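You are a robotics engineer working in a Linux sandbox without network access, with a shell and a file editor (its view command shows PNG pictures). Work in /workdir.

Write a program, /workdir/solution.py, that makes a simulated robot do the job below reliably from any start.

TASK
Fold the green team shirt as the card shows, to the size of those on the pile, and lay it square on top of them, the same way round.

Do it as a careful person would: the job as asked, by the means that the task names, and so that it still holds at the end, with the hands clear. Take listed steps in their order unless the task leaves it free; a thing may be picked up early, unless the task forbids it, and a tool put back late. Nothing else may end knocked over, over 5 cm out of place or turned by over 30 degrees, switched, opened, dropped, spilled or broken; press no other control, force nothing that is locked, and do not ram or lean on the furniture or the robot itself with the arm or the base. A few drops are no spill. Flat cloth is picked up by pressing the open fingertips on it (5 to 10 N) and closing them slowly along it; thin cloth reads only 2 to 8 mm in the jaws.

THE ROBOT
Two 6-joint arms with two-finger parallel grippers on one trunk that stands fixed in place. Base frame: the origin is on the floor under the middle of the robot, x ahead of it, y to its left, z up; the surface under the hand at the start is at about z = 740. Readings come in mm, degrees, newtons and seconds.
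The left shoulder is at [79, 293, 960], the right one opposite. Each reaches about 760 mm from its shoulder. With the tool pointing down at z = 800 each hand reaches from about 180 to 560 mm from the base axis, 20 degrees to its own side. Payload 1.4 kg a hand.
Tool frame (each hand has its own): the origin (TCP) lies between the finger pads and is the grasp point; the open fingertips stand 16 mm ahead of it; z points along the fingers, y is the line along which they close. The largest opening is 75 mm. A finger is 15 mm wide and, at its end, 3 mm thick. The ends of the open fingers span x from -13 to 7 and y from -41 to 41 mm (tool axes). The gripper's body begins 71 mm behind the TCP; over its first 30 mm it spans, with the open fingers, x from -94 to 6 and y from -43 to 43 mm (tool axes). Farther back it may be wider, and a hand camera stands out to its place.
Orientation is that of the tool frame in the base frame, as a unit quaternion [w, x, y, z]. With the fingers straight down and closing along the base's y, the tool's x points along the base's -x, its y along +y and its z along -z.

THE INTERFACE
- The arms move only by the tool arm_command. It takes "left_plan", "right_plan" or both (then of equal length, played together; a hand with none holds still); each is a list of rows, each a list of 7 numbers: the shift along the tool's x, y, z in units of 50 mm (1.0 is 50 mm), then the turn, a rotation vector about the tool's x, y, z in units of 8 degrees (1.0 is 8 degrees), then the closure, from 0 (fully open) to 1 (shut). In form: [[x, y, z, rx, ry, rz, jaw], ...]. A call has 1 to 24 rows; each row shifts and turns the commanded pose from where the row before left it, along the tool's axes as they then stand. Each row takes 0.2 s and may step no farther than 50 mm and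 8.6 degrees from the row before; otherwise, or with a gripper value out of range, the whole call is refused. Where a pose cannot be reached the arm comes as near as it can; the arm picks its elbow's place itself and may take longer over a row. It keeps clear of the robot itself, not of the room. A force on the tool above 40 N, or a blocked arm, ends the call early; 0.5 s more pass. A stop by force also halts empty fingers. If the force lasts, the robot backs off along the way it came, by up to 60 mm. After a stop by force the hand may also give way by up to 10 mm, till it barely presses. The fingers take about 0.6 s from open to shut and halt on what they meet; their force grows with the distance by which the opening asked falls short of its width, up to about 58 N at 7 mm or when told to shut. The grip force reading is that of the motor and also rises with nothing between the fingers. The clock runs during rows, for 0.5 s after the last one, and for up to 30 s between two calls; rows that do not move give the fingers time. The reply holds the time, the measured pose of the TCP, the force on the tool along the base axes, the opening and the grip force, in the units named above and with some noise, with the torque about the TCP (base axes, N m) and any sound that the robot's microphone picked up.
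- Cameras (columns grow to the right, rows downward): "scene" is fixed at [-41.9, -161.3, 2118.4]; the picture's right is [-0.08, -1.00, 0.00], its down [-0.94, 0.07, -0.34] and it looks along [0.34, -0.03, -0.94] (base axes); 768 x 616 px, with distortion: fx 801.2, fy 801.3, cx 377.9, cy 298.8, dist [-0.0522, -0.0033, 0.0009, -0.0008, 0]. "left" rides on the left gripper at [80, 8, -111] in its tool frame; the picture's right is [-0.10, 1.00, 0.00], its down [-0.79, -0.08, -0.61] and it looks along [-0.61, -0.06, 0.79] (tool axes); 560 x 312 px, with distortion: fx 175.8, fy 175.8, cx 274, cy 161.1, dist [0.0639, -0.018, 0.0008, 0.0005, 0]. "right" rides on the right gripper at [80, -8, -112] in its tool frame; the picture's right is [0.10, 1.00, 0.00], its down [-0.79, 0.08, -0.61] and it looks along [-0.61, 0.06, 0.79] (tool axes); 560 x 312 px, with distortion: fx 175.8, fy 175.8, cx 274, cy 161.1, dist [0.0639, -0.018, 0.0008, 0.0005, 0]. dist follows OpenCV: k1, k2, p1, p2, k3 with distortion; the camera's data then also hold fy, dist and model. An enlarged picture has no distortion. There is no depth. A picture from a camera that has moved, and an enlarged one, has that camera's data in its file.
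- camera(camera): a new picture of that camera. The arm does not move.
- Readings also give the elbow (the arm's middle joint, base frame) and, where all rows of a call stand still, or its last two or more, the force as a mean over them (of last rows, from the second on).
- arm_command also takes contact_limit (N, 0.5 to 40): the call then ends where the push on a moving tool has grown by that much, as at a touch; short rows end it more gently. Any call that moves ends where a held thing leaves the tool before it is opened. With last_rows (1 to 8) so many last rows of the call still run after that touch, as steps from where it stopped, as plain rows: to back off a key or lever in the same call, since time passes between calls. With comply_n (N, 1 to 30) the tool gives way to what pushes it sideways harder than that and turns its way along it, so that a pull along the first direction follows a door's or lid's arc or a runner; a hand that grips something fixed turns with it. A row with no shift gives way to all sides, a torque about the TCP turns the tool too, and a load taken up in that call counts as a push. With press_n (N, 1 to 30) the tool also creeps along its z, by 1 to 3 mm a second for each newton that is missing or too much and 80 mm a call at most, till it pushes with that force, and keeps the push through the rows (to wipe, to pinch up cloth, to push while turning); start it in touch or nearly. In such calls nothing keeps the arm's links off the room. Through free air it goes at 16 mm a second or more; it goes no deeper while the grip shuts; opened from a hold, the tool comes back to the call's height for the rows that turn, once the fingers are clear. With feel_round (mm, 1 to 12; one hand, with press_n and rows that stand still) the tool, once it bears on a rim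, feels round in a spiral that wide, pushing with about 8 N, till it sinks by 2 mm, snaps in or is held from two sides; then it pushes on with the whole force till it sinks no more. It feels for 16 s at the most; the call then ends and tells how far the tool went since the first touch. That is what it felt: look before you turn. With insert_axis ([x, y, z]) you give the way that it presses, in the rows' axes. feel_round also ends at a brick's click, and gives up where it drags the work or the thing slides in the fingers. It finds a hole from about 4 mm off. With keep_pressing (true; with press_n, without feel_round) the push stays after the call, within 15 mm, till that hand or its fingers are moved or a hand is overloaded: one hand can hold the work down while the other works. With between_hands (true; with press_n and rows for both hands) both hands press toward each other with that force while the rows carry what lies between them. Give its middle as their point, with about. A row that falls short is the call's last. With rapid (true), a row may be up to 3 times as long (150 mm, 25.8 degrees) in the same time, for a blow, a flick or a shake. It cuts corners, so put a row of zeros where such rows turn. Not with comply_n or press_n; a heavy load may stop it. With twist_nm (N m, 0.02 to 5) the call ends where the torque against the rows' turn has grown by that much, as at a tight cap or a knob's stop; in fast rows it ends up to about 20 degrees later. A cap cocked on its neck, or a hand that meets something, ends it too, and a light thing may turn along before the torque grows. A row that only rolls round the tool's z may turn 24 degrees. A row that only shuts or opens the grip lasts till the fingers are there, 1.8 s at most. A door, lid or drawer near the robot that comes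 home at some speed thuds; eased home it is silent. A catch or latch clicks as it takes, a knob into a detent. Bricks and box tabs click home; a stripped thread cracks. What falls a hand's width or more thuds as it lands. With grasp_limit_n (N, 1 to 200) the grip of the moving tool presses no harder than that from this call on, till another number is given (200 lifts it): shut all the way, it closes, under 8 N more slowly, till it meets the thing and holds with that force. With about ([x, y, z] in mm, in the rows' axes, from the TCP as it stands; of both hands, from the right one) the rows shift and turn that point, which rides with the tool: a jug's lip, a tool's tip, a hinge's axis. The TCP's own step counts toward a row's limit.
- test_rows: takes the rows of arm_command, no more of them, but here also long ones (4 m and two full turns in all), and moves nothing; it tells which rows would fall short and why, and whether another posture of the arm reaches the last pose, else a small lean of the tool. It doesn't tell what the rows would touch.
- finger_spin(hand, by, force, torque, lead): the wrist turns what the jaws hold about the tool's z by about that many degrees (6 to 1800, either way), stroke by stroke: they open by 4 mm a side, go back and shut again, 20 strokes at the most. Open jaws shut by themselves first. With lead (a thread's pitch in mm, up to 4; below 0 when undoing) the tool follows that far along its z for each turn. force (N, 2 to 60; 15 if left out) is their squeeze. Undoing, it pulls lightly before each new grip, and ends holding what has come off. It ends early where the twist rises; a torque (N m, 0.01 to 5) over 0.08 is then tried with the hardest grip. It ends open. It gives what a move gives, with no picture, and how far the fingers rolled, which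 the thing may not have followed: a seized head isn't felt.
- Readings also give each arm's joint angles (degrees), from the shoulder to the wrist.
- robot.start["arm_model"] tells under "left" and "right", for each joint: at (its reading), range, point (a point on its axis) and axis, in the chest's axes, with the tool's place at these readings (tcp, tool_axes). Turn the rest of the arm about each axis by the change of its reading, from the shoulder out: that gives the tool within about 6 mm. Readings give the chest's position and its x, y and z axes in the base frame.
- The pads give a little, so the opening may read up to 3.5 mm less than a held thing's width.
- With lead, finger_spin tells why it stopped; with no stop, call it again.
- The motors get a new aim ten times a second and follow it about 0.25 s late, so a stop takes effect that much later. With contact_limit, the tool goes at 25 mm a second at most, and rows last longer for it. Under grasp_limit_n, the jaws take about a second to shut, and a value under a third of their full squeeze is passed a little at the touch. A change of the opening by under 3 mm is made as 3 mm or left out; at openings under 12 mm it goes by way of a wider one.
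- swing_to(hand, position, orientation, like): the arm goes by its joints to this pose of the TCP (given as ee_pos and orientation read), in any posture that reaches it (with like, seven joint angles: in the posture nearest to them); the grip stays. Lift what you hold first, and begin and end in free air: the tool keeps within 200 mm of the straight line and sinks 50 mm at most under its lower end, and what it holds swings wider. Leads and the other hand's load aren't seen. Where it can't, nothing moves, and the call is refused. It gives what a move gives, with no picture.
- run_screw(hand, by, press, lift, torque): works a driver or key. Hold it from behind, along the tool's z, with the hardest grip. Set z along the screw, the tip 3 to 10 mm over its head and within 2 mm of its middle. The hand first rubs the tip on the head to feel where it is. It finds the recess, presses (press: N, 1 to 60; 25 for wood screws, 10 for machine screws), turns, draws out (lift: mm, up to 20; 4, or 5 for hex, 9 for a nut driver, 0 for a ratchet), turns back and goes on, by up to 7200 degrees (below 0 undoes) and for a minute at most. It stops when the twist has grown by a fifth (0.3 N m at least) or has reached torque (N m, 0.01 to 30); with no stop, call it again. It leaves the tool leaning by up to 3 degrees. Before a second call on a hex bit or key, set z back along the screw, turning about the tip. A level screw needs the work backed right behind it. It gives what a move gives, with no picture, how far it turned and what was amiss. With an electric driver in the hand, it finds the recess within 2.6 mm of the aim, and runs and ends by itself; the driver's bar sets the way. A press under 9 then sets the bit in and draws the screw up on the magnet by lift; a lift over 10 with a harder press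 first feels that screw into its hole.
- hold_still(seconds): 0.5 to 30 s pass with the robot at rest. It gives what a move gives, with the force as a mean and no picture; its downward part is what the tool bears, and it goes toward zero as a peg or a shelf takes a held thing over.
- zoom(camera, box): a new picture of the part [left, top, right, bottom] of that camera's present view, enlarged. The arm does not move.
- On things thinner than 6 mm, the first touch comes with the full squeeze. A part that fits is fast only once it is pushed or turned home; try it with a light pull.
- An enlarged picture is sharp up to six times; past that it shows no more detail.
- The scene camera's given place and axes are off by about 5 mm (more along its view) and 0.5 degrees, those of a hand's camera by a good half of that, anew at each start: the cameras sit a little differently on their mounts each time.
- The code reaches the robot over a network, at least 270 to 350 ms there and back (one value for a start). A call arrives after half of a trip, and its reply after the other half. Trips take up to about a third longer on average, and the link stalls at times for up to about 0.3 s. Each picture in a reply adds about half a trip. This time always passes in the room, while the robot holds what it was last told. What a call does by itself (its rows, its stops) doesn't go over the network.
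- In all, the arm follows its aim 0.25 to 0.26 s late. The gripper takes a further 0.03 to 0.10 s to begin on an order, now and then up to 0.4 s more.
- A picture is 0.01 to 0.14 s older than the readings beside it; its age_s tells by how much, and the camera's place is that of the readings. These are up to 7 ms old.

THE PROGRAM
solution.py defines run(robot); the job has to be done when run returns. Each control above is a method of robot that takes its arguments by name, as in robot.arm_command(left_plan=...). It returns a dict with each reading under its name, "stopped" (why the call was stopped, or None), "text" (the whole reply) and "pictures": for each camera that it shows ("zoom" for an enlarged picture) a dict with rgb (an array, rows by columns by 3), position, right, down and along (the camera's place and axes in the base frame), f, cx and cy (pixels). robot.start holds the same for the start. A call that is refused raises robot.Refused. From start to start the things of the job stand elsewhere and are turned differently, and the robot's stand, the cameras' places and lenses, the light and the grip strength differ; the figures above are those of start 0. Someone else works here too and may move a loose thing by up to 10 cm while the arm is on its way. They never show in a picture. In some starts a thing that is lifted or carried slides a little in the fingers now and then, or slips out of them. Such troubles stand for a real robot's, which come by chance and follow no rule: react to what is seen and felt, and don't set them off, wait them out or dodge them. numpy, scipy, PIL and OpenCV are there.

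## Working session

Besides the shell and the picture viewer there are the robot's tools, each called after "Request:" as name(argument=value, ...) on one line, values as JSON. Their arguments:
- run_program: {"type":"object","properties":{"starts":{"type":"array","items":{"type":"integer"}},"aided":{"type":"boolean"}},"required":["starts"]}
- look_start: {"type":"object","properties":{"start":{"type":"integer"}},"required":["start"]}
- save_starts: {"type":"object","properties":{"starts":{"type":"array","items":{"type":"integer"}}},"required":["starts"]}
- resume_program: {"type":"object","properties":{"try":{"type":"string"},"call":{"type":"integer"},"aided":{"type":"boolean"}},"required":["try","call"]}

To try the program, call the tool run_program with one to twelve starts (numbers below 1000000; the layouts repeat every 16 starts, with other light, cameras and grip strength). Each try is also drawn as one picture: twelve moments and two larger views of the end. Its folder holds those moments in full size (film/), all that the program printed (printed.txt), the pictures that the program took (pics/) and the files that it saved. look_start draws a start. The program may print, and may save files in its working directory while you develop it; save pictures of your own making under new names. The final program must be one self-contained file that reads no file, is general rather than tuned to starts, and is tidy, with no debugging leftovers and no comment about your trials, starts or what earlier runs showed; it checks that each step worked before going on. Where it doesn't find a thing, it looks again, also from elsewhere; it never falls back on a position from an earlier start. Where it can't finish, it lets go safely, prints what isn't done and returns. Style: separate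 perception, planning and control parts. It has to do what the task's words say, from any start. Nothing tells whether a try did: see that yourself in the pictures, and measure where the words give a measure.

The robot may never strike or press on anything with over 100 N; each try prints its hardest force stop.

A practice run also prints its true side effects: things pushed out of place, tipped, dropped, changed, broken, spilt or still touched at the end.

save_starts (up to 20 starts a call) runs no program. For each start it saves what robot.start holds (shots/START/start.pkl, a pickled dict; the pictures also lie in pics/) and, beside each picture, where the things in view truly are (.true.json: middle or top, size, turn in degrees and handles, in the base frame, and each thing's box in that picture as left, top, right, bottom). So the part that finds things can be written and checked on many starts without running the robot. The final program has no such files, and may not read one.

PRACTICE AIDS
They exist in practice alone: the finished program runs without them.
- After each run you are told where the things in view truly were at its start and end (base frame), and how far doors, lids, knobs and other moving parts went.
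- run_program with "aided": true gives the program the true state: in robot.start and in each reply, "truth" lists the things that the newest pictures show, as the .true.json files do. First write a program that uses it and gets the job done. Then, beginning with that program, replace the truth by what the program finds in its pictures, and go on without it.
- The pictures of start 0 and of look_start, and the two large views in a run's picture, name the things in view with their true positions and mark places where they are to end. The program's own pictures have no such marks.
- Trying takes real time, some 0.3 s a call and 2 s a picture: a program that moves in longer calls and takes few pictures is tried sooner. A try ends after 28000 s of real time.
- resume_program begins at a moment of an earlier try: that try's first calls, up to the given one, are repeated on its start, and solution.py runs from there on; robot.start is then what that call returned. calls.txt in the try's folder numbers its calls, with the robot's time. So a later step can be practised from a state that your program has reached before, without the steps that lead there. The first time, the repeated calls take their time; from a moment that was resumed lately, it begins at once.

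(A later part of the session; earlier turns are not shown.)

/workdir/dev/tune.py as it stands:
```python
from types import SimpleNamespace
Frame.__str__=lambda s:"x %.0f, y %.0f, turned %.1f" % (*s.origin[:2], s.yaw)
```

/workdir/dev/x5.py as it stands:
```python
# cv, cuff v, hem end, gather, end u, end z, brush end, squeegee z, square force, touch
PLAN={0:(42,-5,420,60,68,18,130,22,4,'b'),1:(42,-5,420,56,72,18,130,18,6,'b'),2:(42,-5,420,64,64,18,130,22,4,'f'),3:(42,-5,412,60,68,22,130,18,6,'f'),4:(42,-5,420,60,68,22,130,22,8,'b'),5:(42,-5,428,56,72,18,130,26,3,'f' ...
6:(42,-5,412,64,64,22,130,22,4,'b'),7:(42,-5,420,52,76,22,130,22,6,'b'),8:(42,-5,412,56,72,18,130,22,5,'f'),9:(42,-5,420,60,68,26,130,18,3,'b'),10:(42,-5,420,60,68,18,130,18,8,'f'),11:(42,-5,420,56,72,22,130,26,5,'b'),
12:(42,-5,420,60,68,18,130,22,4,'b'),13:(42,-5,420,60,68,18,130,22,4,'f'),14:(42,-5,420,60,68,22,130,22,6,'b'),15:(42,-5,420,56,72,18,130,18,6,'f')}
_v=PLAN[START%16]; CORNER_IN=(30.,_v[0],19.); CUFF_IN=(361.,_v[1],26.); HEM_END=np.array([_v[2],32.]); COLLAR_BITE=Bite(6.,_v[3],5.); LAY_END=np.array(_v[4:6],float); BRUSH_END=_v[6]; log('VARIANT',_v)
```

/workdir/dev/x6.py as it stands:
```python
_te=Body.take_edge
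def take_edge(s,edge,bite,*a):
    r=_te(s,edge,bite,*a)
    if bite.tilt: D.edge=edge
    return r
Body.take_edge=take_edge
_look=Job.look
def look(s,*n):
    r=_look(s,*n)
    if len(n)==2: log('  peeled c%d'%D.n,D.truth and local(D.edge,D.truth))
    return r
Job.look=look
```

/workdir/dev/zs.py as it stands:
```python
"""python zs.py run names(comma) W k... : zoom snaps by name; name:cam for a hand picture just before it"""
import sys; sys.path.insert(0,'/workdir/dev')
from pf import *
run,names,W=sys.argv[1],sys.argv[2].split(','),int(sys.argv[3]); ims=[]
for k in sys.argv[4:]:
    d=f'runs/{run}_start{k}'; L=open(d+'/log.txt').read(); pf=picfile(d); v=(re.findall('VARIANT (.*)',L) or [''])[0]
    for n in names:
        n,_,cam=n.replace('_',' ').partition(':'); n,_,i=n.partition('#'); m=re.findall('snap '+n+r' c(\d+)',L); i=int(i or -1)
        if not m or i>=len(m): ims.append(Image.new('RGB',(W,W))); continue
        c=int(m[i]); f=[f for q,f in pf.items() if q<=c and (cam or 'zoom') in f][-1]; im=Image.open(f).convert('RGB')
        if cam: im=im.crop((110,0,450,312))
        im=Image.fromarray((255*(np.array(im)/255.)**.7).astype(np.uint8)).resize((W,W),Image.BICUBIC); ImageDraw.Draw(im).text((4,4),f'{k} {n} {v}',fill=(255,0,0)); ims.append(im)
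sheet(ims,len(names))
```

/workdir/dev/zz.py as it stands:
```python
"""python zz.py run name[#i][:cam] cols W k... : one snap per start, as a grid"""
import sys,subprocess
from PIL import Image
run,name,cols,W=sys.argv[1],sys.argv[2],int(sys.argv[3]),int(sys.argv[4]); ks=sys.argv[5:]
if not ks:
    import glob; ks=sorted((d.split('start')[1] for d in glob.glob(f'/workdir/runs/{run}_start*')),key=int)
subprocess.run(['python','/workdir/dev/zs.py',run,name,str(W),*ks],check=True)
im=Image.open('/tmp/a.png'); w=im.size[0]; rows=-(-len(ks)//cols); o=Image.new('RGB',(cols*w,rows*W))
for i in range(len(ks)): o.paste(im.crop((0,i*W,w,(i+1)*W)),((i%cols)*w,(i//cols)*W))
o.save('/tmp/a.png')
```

```bash
cd /workdir; python dev/zz.py 026 end 4 390; for d in runs/026*; do echo "${d#*start} $(grep -h VARIANT $d/log.txt | cut -c9-) $(grep -h 'snap hem' $d/log.txt | cut -d' ' -f8) $(grep -B6 peeled $d/log.txt | grep n=14 | sed 's/.*op=//' | tr '\n' ' ')"; grep -h -E "TR|STOP" $d/log.txt | sed 's/  */ /g' | cut -c4-190; done
```

```text
352 (42, -5, 420, 60, 68, 18, 130, 22, 4, 'b') [[97,-28,6],[83,44,24],[31,-25,7],[45,35,11],[133,-4,2]] 4.9 7.0 
 held c [-19. 6.] [[-116,-113,15],[63,-101,23],[70,97,19],[-107,109,7],[46,14,29]] top 42 hem [55, 65] print None pile [1.3 4.5 0.9]
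 laid c [-18. 6.] [[-117,-114,13],[96,-95,9],[101,93,11],[-108,109,7],[95,17,2]] top 41 hem [62, 82] print [-7.7 11.9 3.7] pile [1.3 4.5 0.9]
 pat c [-17. 6.] [[-117,-114,14],[97,-93,16],[102,96,9],[-108,109,7],[100,17,2]] top 41 hem [62, 84] print [-4.8 7.9 4. ] pile [1.3 4.5 0.9]
 sq0 c [-18. 5.] [[-118,-114,13],[96,-97,17],[101,95,8],[-107,109,9],[101,13,2]] top 36 hem [64, 83] print [-4.8 4.4 1.6] pile [1.3 4.5 0.9]
 sq1 c [-17. 5.] [[-118,-114,13],[95,-98,16],[101,95,8],[-107,109,10],[102,12,2]] top 36 hem [65, 83] print [-4.4 4.3 1.4] pile [1.3 4.5 0.9]
353 (42, -5, 420, 56, 72, 18, 130, 18, 6, 'b') [[97,-32,6],[87,39,6],[11,-27,14],[16,36,17],[125,-1,2]] 7.4 4.0 
 held c [-21. 18.] [[-84,122,-20],[-43,-103,6],[78,-101,11],[67,98,14],[52,2,29]] top 59 hem [68, -43] print None pile [-4.8 4.1 1.2]
 laid c [-21. 19.] [[-84,121,-21],[-45,-103,6],[110,-80,14],[81,98,17],[97,15,2]] top 58 hem [83, -43] print [-5.9 -9.9 6.7] pile [-4.8 4.1 1.2]
 pat c [-20. 20.] [[-106,99,29],[-44,-103,6],[111,-81,11],[86,95,12],[97,15,2]] top 55 hem [84, -42] print [0.5 6.9 5.1] pile [-4.8 4.1 1.2]
 sq0 c [-22. 20.] [[-109,105,22],[-48,-102,5],[108,-84,10],[87,93,17],[96,13,2]] top 49 hem [83, -39] print [ -1.9 -11.9 2.1] pile [-4.8 4.1 1.2]
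 sq1 c [-23. 21.] [[-110,108,20],[-50,-101,4],[106,-85,11],[88,93,15],[96,13,2]] top 48 hem [82, -38] print [-3.3 -8.7 1.9] pile [-4.8 4.1 1.2]
354 (42, -5, 420, 64, 64, 18, 130, 22, 4, 'f') [[111,-22,8],[114,64,11],[50,-12,15],[33,33,12],[136,7,2]] 7.6 7.3 
 held c [-14. 9.] [[-98,125,8],[-127,-78,10],[62,-100,13],[61,106,17],[34,-10,21]] top 56 hem [34, 48] print None pile [ 8.6 -4.2 1. ]
 laid c [-10. 9.] [[-98,125,6],[-127,-78,10],[84,-103,15],[122,91,8],[99,-13,17]] top 38 hem [110, 92] print [-7.2 2.3 -8.1] pile [ 8.6 -4.2 1. ]
 pat c [-10. 9.] [[-98,125,6],[-127,-78,10],[83,-104,27],[122,91,8],[102,-12,11]] top 32 hem [110, 98] print [-6.2 3. -8.2] pile [ 8.6 -4.2 1. ]
 sq0 c [-10. 9.] [[-99,124,6],[-127,-78,9],[84,-104,13],[122,91,8],[102,-11,10]] top 32 hem [110, 98] print [-7.9 3.2 -7.5] pile [ 8.6 -4.2 1. ]
 sq1 c [-10. 9.] [[-99,124,6],[-127,-78,9],[84,-104,13],[122,91,8],[102,-11,10]] top 31 hem [110, 98] print [-7.7 3.3 -6.7] pile [ 8.6 -4.2 1. ]
355 (42, -5, 412, 60, 68, 22, 130, 18, 6, 'f') [[93,-33,6],[81,40,6],[3,-1,11],[26,48,10],[125,10,2]] 8.1 3.8 
 held c [-27. 16.] [[-83,-99,9],[59,-115,32],[66,100,5],[-115,105,11],[29,-13,25]] top 53 hem [56, -25] print None pile [-8.2 7.8 1.5]
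 laid c [-13. 22.] [[-81,-90,19],[92,-114,7],[125,104,14],[-95,121,27],[117,-11,2]] top 49 hem [90, -22] print [11.5 -1.3 -9.8] pile [-8.2 7.8 1.5]
 pat c [-12. 22.] [[-85,-84,12],[92,-117,3],[126,105,12],[-94,120,29],[121,-11,2]] top 49 hem [90, -21] print [14.5 -0.8 -9.9] pile [-8.2 7.8 1.5]
 sq0 c [-15. 20.] [[-80,-91,18],[92,-117,5],[122,101,15],[-96,119,28],[120,-12,2]] top 49 hem [87, -24] print [10.8 -1. -9.2] pile [-8.5 8.7 1.5]
 sq1 c [-16. 21.] [[-80,-91,18],[93,-116,5],[120,99,19],[-98,120,27],[116,-11,2]] top 49 hem [85, -25] print [ 8.9 -1.9 -9.9] pile [-8.5 8.7 1.5]
356 (42, -5, 420, 60, 68, 22, 130, 22, 8, 'b') [[94,-29,7],[109,49,6],[30,-34,6],[27,39,15],[133,3,2]] 7.0 7.9 
 held c [-11. 6.] [[-118,-92,9],[60,-102,23],[66,108,13],[-98,120,0],[42,-1,18]] top 47 hem [60, 50] print None pile [-2.3 4.1 -0.3]
 laid c [-8. 6.] [[-118,-92,20],[95,-103,27],[106,105,22],[-98,120,0],[111,-5,11]] top 33 hem [98, 101] print [-1.1 -0.2 -4.9] pile [-2.3 4.1 -0.3]
 pat c [-8. 6.] [[-118,-92,20],[95,-104,27],[106,105,22],[-98,120,0],[111,-5,11]] top 33 hem [98, 101] print [-0.7 0.3 -4.3] pile [-2.3 4.1 -0.3]
 sq0 c [-8. 6.] [[-119,-92,8],[96,-104,25],[105,106,19],[-99,119,1],[111,-4,10]] top 31 hem [97, 101] print [-1.6 -0.6 -3.6] pile [-2.3 4.1 -0.3]
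 sq1 c [-8. 6.] [[-120,-90,8],[94,-105,24],[107,104,19],[-97,121,1],[111,-6,10]] top 31 hem [98, 100] print [-1.8 -0.7 -3.3] pile [-2.3 4.1 0.7]
357 (42, -5, 428, 56, 72, 18, 130, 26, 3, 'f') [[108,-24,6],[98,50,6],[7,-13,14],[20,64,15],[123,-1,2]] 6.7 6.9 
 held c [-13. 4.] [[-118,-99,5],[74,-92,12],[67,108,21],[-108,114,-4],[44,15,29]] top 51 hem [40, 54] print None pile [-6.5 4.8 0.4]
 laid c [-9. 4.] [[-118,-99,5],[106,-90,11],[122,87,5],[-108,114,-4],[103,19,17]] top 37 hem [111, 98] print [-8.2 11. -0.6] pile [-6.5 4.8 0.4]
 pat c [-9. 4.] [[-118,-99,5],[106,-90,11],[122,87,5],[-108,114,-4],[103,19,17]] top 37 hem [111, 98] print [-7.9 11.2 -0.6] pile [-6.5 4.8 0.4]
 sq0 c [-9. 3.] [[-118,-99,5],[106,-91,10],[122,87,5],[-108,115,-1],[104,16,16]] top 37 hem [112, 98] print [-4.8 8.9 -0.8] pile [-6.5 4.8 0.4]
 sq1 c [-9. 3.] [[-118,-100,5],[106,-91,10],[122,87,5],[-108,114,-1],[104,16,16]] top 37 hem [112, 98] print [-5.5 8.1 -0.8] pile [-6.5 4.8 0.4]
358 (42, -5, 412, 64, 64, 22, 130, 22, 4, 'b') [[90,-34,6],[102,57,11],[59,-15,13],[22,25,16],[131,-2,2]] 6.5 7.5 
 held c [-10. 11.] [[-110,-89,8],[71,-105,19],[68,104,18],[-102,124,12],[38,-2,24]] top 59 hem [58, 45] print None pile [-0.8 -1.1 0.4]
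 laid c [-7. 11.] [[-110,-89,8],[103,-92,23],[101,105,17],[-103,123,10],[109,-6,11]] top 35 hem [93, 105] print [-1.9 2.8 -1.9] pile [-0.8 -1.1 0.4]
 pat c [-4. 11.] [[-107,-90,13],[108,-94,12],[103,107,12],[-101,123,15],[111,-4,7]] top 36 hem [94, 105] print [9. 2.6 0. ] pile [-0.8 -1.1 0.4]
 sq0 c [-5. 11.] [[-108,-90,13],[107,-95,13],[103,107,11],[-101,123,16],[111,-4,7]] top 35 hem [94, 105] print [5.6 0.5 0.1] pile [-0.8 -1.1 0.4]
359 (42, -5, 420, 52, 76, 22, 130, 22, 6, 'b') [[105,-21,5],[107,41,7],[17,-49,5],[23,48,15],[132,0,2]] 6.8 7.4 
 held c [ -7. -12.] [[-99,-114,15],[92,-93,24],[69,92,14],[-121,79,6],[35,-21,29]] top 56 hem [49, 64] print None pile [-0.9 -0.1 -0.6]
 laid c [ -6. -12.] [[-100,-114,12],[117,-92,32],[103,93,4],[-122,79,4],[64,-17,28]] top 54 hem [99, 107] print [ 0.2 -14.3 9.1] pile [-0.9 -0.1 -0.6]
 pat c [ -6. -12.] [[-100,-114,12],[121,-96,24],[103,93,4],[-122,79,5],[113,-5,8]] top 37 hem [100, 110] print [ 1.3 -14.1 8.8] pile [-0.9 -0.1 -0.6]
 sq0 c [ -6. -10.] [[-100,-112,14],[114,-99,20],[103,93,4],[-121,80,4],[111,-7,8]] top 39 hem [100, 109] print [ -0.6 -10.9 5.9] pile [-0.9 -0.1 -0.6]
 sq1 c [ -6. -10.] [[-101,-110,17],[112,-101,19],[103,93,3],[-121,80,4],[112,-8,9]] top 42 hem [100, 108] print [-1. -9.9 4.3] pile [-0.9 -0.1 -0.6]
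360 (42, -5, 412, 56, 72, 18, 130, 22, 5, 'f') [[94,-28,6],[101,39,6],[40,-31,9],[22,35,15],[128,-6,2]] 5.8 7.0 
 held c [-10. 7.] [[-120,-98,11],[61,-109,17],[76,102,20],[-102,126,10],[44,4,25]] top 44 hem [67, 51] print None pile [-1.7 -0.1 0.8]
 laid c [-8. 6.] [[-121,-98,10],[93,-107,13],[108,104,7],[-103,126,10],[103,-1,6]] top 31 hem [90, 101] print [-2.9 4.5 -2.4] pile [-1.7 -0.1 0.8]
 pat c [-7. 7.] [[-121,-98,10],[92,-109,20],[108,105,5],[-103,126,10],[102,0,3]] top 31 hem [90, 101] print [-1.9 4.8 -2.4] pile [-1.7 -0.1 0.8]
 sq0 c [-7. 7.] [[-121,-99,9],[92,-110,19],[107,105,6],[-103,126,10],[102,0,2]] top 30 hem [90, 101] print [-1.4 3.3 -2.5] pile [-1.7 -0.1 0.8]
 sq1 c [-7. 7.] [[-121,-99,9],[93,-110,19],[107,105,6],[-103,125,10],[102,0,2]] top 31 hem [90, 101] print [-1.5 2.7 -2.3] pile [-1.7 -0.1 0.8]
361 (42, -5, 420, 60, 68, 26, 130, 18, 3, 'b') [[76,-18,7],[98,29,6],[24,-31,14],[6,22,19],[126,-4,2]] 7.4 7.1 
 held c [-13. 5.] [[-103,-97,16],[59,-101,16],[66,101,11],[-111,117,9],[37,-4,24]] top 54 hem [64, 52] print None pile [-4.8 -1.2 1.3]
 laid c [-9. 5.] [[-104,-97,15],[97,-102,23],[102,101,9],[-112,118,9],[115,-4,6]] top 38 hem [85, 105] print [-0. -3.2 -1.2] pile [-4.8 -1.2 1.3]
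 pat c [-8. 5.] [[-103,-97,19],[99,-103,16],[108,97,13],[-110,118,11],[115,-4,4]] top 38 hem [85, 105] print [ 6.4 -2.7 -1.7] pile [-4.8 -1.2 1.3]
 sq0 c [-8. 5.] [[-103,-97,19],[100,-103,16],[108,97,11],[-110,118,11],[114,-4,3]] top 37 hem [85, 105] print [ 5.6 -2.5 -1.3] pile [-4.8 -1.2 1.3]
 sq1 c [-8. 5.] [[-103,-97,19],[100,-102,16],[108,97,11],[-111,118,11],[114,-4,3]] top 37 hem [85, 105] print [ 5. -2.6 -1.5] pile [-4.8 -1.2 1.3]
362 (42, -5, 420, 60, 68, 18, 130, 18, 8, 'f') [[126,-68,5],[108,16,6],[34,-24,12],[35,16,21],[138,-8,2]] 7.6 8.5 
 held c [-12. 7.] [[-118,-101,14],[60,-108,20],[72,105,4],[-105,127,15],[40,6,27]] top 52 hem [45, 45] print None pile [ 6.1 -1.4 -0.5]
 laid c [-8. 8.] [[-119,-101,13],[89,-107,10],[128,92,7],[-106,127,14],[96,13,19]] top 33 hem [108, 100] print [-10.4 4.2 -2. ] pile [ 6.1 -1.4 -0.5]
 pat c [-1. 8.] [[-106,-105,19],[105,-105,5],[129,92,5],[-97,125,19],[105,14,16]] top 34 hem [119, 102] print [16.6 6.5 0.2] pile [ 6.1 -1.4 -0.5]
 sq0 c [-2. 7.] [[-107,-106,17],[104,-105,6],[129,92,5],[-98,126,17],[105,14,16]] top 33 hem [119, 102] print [10.7 4.9 0.5] pile [ 6.1 -1.4 -0.5]
 sq1 c [-2. 7.] [[-107,-106,16],[104,-105,6],[129,92,5],[-98,126,16],[105,14,16]] top 33 hem [119, 102] print [9.5 4.6 0.8] pile [ 6.1 -1.4 -0.5]
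363 (42, -5, 420, 56, 72, 22, 130, 26, 5, 'b') [[113,-16,7],[108,25,4],[37,-48,6],[35,52,13],[135,9,2]] 7.4 7.4 
 held c [-8. 5.] [[-101,112,12],[-119,-81,13],[71,-93,25],[67,105,19],[46,-2,21]] top 54 hem [44, 57] print None pile [8.3 1. 0.7]
 laid c [-3. 6.] [[-101,112,12],[-120,-81,13],[101,-99,5],[108,107,13],[115,-3,21]] top 41 hem [113, 101] print [ 1.1 -1.5 -2.9] pile [8.3 1. 0.7]
 pat c [-3. 6.] [[-101,112,12],[-120,-81,13],[101,-99,5],[108,107,11],[115,-3,19]] top 33 hem [113, 101] print [ 1.5 -1.4 -2.9] pile [8.3 1. 0.7]
 sq0 c [-3. 6.] [[-102,111,13],[-119,-81,13],[102,-99,4],[108,108,8],[115,-3,18]] top 32 hem [113, 101] print [ 1.7 -1.5 -1.7] pile [8.3 1. 0.7]
```

View /tmp/a.png

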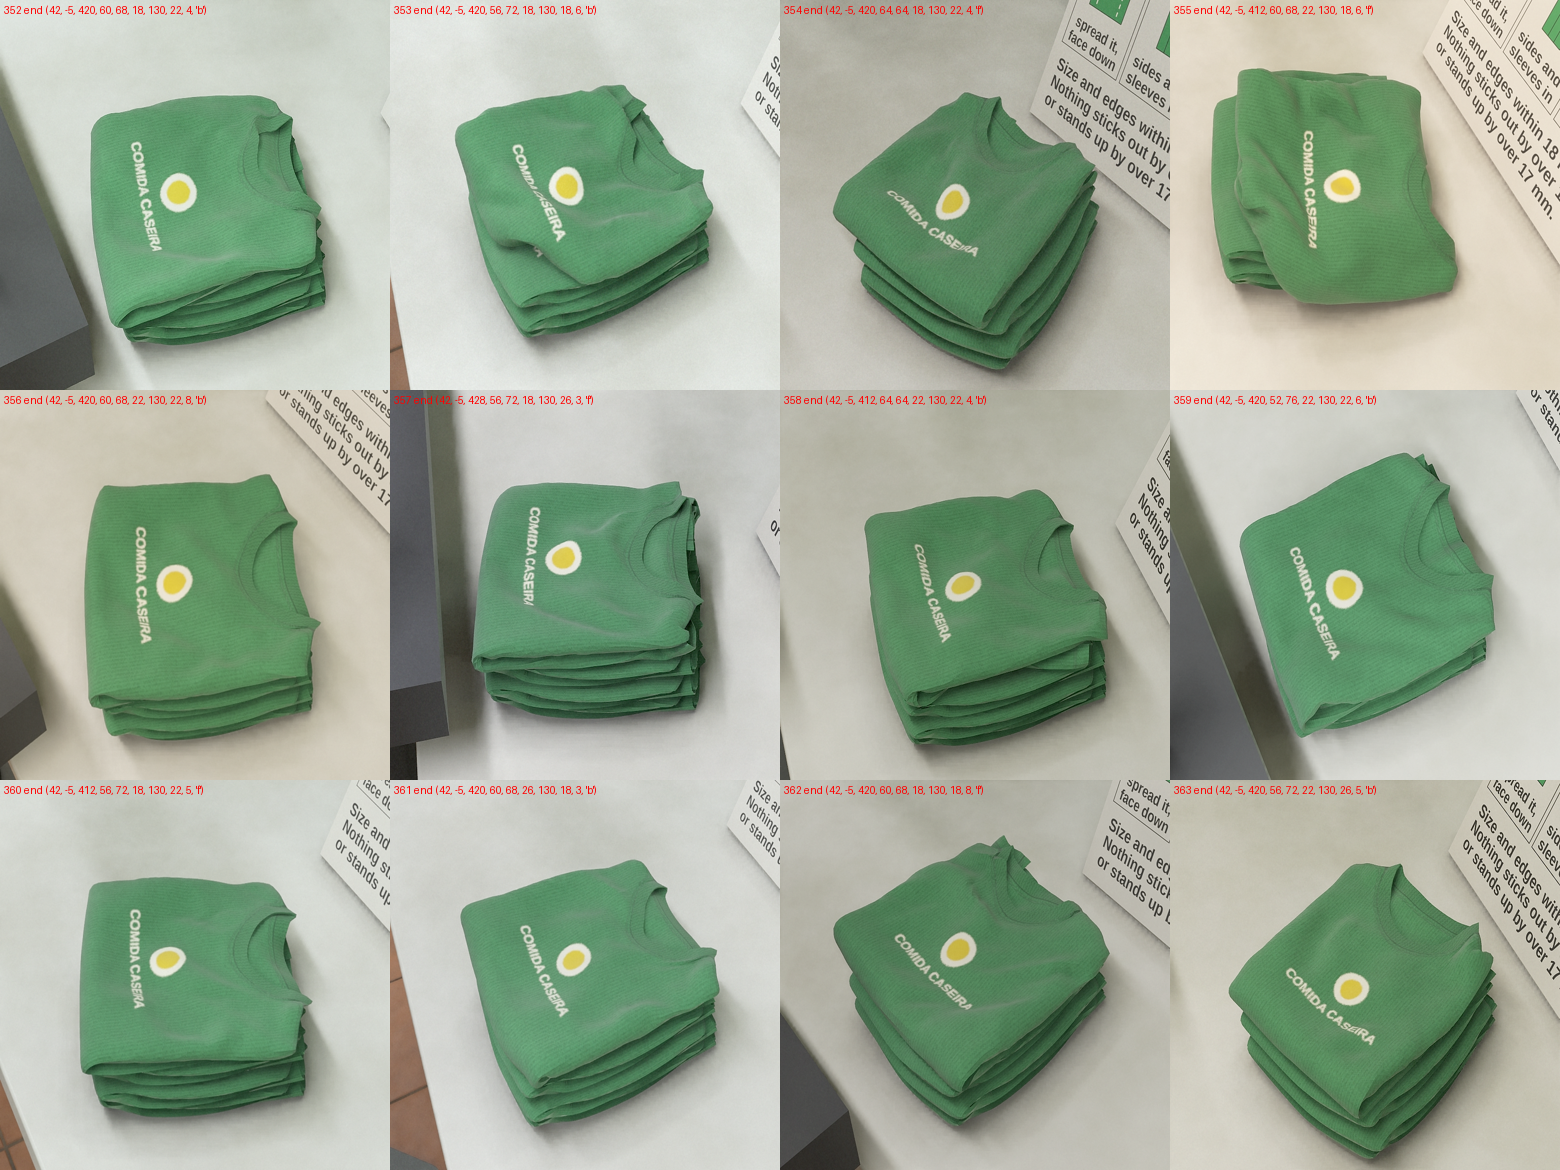

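```bash
cd /workdir; wc -l src/* dev/x5.py dev/x6.py dev/x7.py dev/hooks.py dev/tune.py; cat src/a_geometry.py
```

```text
  204 src/a_geometry.py
  373 src/b_perception.py
  434 src/c_planning.py
  184 src/d_control.py
  312 src/e_job.py
    5 dev/x5.py
   12 dev/x6.py
   21 dev/x7.py
   82 dev/hooks.py
    2 dev/tune.py
 1629 total
"""Fold the green team shirt as the card shows and lay it on the pile.

The hands first look at the spread shirt from several sides; its outline tells
where it lies and how far each arm's readings are off. Then the sides and the
sleeves go in, and the hem goes up to the collar. The packet is turned round on
the table, taken by its collar end and laid face up on the pile. A pile that
both hands cannot reach is slid nearer for that, and slid back afterwards.

Units are mm, degrees and newtons. A garment's own axes are u (towards the
collar) and v (to the left of that).
"""
import re
from collections import namedtuple
from contextlib import contextmanager, suppress
from itertools import product

import cv2
import numpy as np
from scipy.spatial.transform import Rotation

# ---------------------------------------------------------------- geometry

TABLE = 740.0
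UP = np.array([0.0, 0.0, 1.0])
SIDE = {"left": 1, "right": -1}
OTHER = {"left": "right", "right": "left"}


class GiveUp(Exception):
    """The job cannot go on; the message says why."""


def dot(a, b):
    return (a * b).sum(-1)


def norm(a):
    return np.linalg.norm(a, axis=-1)


def wrap(angle):
    return (angle + 180) % 360 - 180


def heading(yaw):
    a = np.radians(yaw)
    return np.stack([np.cos(a), np.sin(a), 0 * a], -1)


def bearing(vector):
    return np.degrees(np.arctan2(vector[..., 1], vector[..., 0]))


def stacked(*columns):
    return np.stack(np.broadcast_arrays(*columns), -1).astype(float)


def turned(degrees):
    return Rotation.from_rotvec(np.radians(degrees)).as_matrix()


def turn_between(a, b):
    return np.degrees(Rotation.from_matrix(a.T @ b).as_rotvec())


class Frame:
    """Level axes: u along the given yaw, v to its left, z up from the origin."""

    def __init__(self, origin, yaw, height=TABLE):
        self.origin = np.array([origin[0], origin[1], height], float)
        self.yaw = float(wrap(yaw))
        self.u, self.v = heading(self.yaw), heading(self.yaw + 90)

    def at(self, u, v, z=0.0):
        return self.origin + stacked(u, v, z) @ np.array([self.u, self.v, UP])

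    def uv(self, points):
        offset = np.asarray(points, float)[..., :2] - self.origin[:2]
        return offset @ np.array([self.u[:2], self.v[:2]]).T

    def moved(self, u=0.0, v=0.0, turn=0.0):
        return Frame(self.at(u, v), self.yaw + turn, self.origin[2])


# -------------------------------------------------------------- kinematics

BASE = {hand: np.array([60.0, 300.0 * s, 960.0]) for hand, s in SIDE.items()}
SHOULDER, UPPER_ARM, FOREARM, WRIST = 20.0, 264.0, 252.2, 74.0
ELBOW_BEND = 0.2402
TOOL = np.array([44.0, 0.0, 166.6])       # the TCP from the wrist, tool axes
STIFFNESS = np.array([80.0, 80.0, 80.0, 10.0, 10.0, 10.0]) * 1000   # N mm/rad
PLATFORM = np.array([[-300.0, -470.0, 788.0], [167.0, 470.0, 862.0]])
HULL = np.array([                         # spheres round the hand: x, y, z, r
    [82, 0, -113, 34], [-85, 35, -85, 17], [-85, -35, -85, 17],
    [0, 35, -80, 17], [0, -35, -80, 17], [-44, 35, -85, 17],
    [-44, -35, -85, 17], [0, 25, 5, 8], [0, -25, 5, 8], [-44, 0, -160, 42],
], float)


def orient(angles):
    """Tool axes for (yaw, lean, roll); at zero the fingers point down.

    The fingers close across the yaw. Lean swings them forward along it, and
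    roll swings them to its left.
    """
    angles = np.asarray(angles, float)
    euler = (angles[..., [0, 2, 1]] * [1, 1, -1]).reshape(-1, 3)
    axes = Rotation.from_euler("ZXY", euler, degrees=True).as_matrix()
    return (axes * [-1, 1, -1]).reshape(angles.shape[:-1] + (3, 3))


def inverse(hand, position, axes):
    """Joint angles for a tool pose, and the room left before full stretch."""
    x, z = axes[..., 0], axes[..., 2]
    wrist = position - axes @ TOOL - BASE[hand]
    swing = bearing(wrist)
    out, across = heading(swing), heading(swing + 90)
    pitch = np.arctan2(dot(z, out), z[..., 2]) % (2 * np.pi)
    link = np.sin(pitch)[..., None] * out + np.cos(pitch)[..., None] * UP
    reach = wrist - WRIST * link - SHOULDER * out
    a, b = UPPER_ARM, FOREARM
    d = np.clip(norm(reach), 30, a + b - 0.1)
    shoulder = (np.arctan2(dot(reach, out), reach[..., 2])
                - np.arccos((a * a + d * d - b * b) / (2 * a * d)))
    elbow = np.pi + ELBOW_BEND - np.arccos((a * a + b * b - d * d) / (2 * a * b))
    unrolled = np.cross(across, link)
    sway = np.arcsin(np.clip(dot(z, across), -1, 1))
    spin = np.arctan2(dot(x, np.cross(z, unrolled)), dot(x, unrolled))
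    rest = np.degrees([shoulder, elbow, pitch - shoulder - elbow, sway, spin])
    return np.stack([swing, *rest], -1), a + b - norm(reach)


def forward(hand, joints):
    """The tool's position and axes at these joint angles."""
    out, across = heading(joints[..., 0]), heading(joints[..., 0] + 90)
    q = np.moveaxis(np.radians(joints), -1, 0)[..., None]

    def along(pitch):
        return np.sin(pitch) * out + np.cos(pitch) * UP

    link = along(q[1] + q[2] + q[3])
    wrist = (BASE[hand] + SHOULDER * out + UPPER_ARM * along(q[1])
             + FOREARM * along(q[1] + q[2] - ELBOW_BEND) + WRIST * link)
    z = np.cos(q[4]) * link + np.sin(q[4]) * across
    unrolled = along(q[1] + q[2] + q[3] + np.pi / 2)
    x = np.cos(q[5]) * unrolled + np.sin(q[5]) * np.cross(z, unrolled)
    axes = np.stack([x, np.cross(z, x), z], -1)
    return wrist + axes @ TOOL, axes


def box_distance(points, box):
    d = np.maximum(box[0] - points, points - box[1])
    return norm(np.maximum(d, 0)) + np.minimum(d.max(-1), 0)


class Arm:
    """One arm, with the errors of its readings and of its camera's place.

    error holds six joint offsets, a shift of the base and one of the camera.
    """

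    spread = np.array([1, 1.5, 1.5, 3, 3, 3, 8, 8, 6, 2.5, 2.5, 2.5], float)

    def __init__(self, hand):
        self.hand = hand
        self.error = np.zeros(12)

    def pose(self, joints, error=None):
        """Where the tool truly is when the motors read these angles."""
        error = self.error if error is None else error
        position, axes = forward(self.hand, joints + error[:6])
        return position + error[6:9], axes

    def joints(self, position, axes):
        """The motor angles that truly bring the tool to this pose."""
        joints, _ = inverse(self.hand, position - self.error[6:9], axes)
        return joints - self.error[:6]

    def margin(self, position, axes):
        """How far a pose keeps from the joints' ends and the robot's body."""
        q, slack = inverse(self.hand, position - self.error[6:9], axes)
        q = q - self.error[:6]
        position, axes = forward(self.hand, q)
        spheres = position[..., None, :] + np.swapaxes(axes @ HULL[:, :3].T, -1, -2)
        radius = HULL[:, 3]
        out, pitch = heading(q[..., 0]), np.radians(q[..., 1:2])
        upper = (np.sin(pitch) * out + np.cos(pitch) * UP)[..., None, :]
        offset = spheres - (BASE[self.hand] + SHOULDER * out)[..., None, :]
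        offset -= np.clip(dot(offset, upper), 0, UPPER_ARM)[..., None] * upper
        foot = spheres - BASE[self.hand]
        foot[..., 2] = np.maximum(foot[..., 2], 0)
        return np.min([
            slack / 1.5, (q[..., 2] - 14) / 2, 175 - q[..., 2], 88 - abs(q[..., 3]),
            88 - abs(q[..., 4]), 118 - abs(q[..., 5]),
            (box_distance(spheres, PLATFORM) - radius).min(-1),
            (norm(offset) - 48 - radius).min(-1),
            (norm(foot) - 50 - radius).min(-1)], 0)

    def pressing(self, joints, point, force):
        """The aim at which the soft joints press a tool point down that hard."""
        position, axes = forward(self.hand, joints + np.eye(7, 6) * 0.1)
        height = (position + axes @ point)[:, 2]
        lever = (height[:6] - height[6]) / np.radians(0.1)
        return joints - np.degrees(force * lever / STIFFNESS)
```

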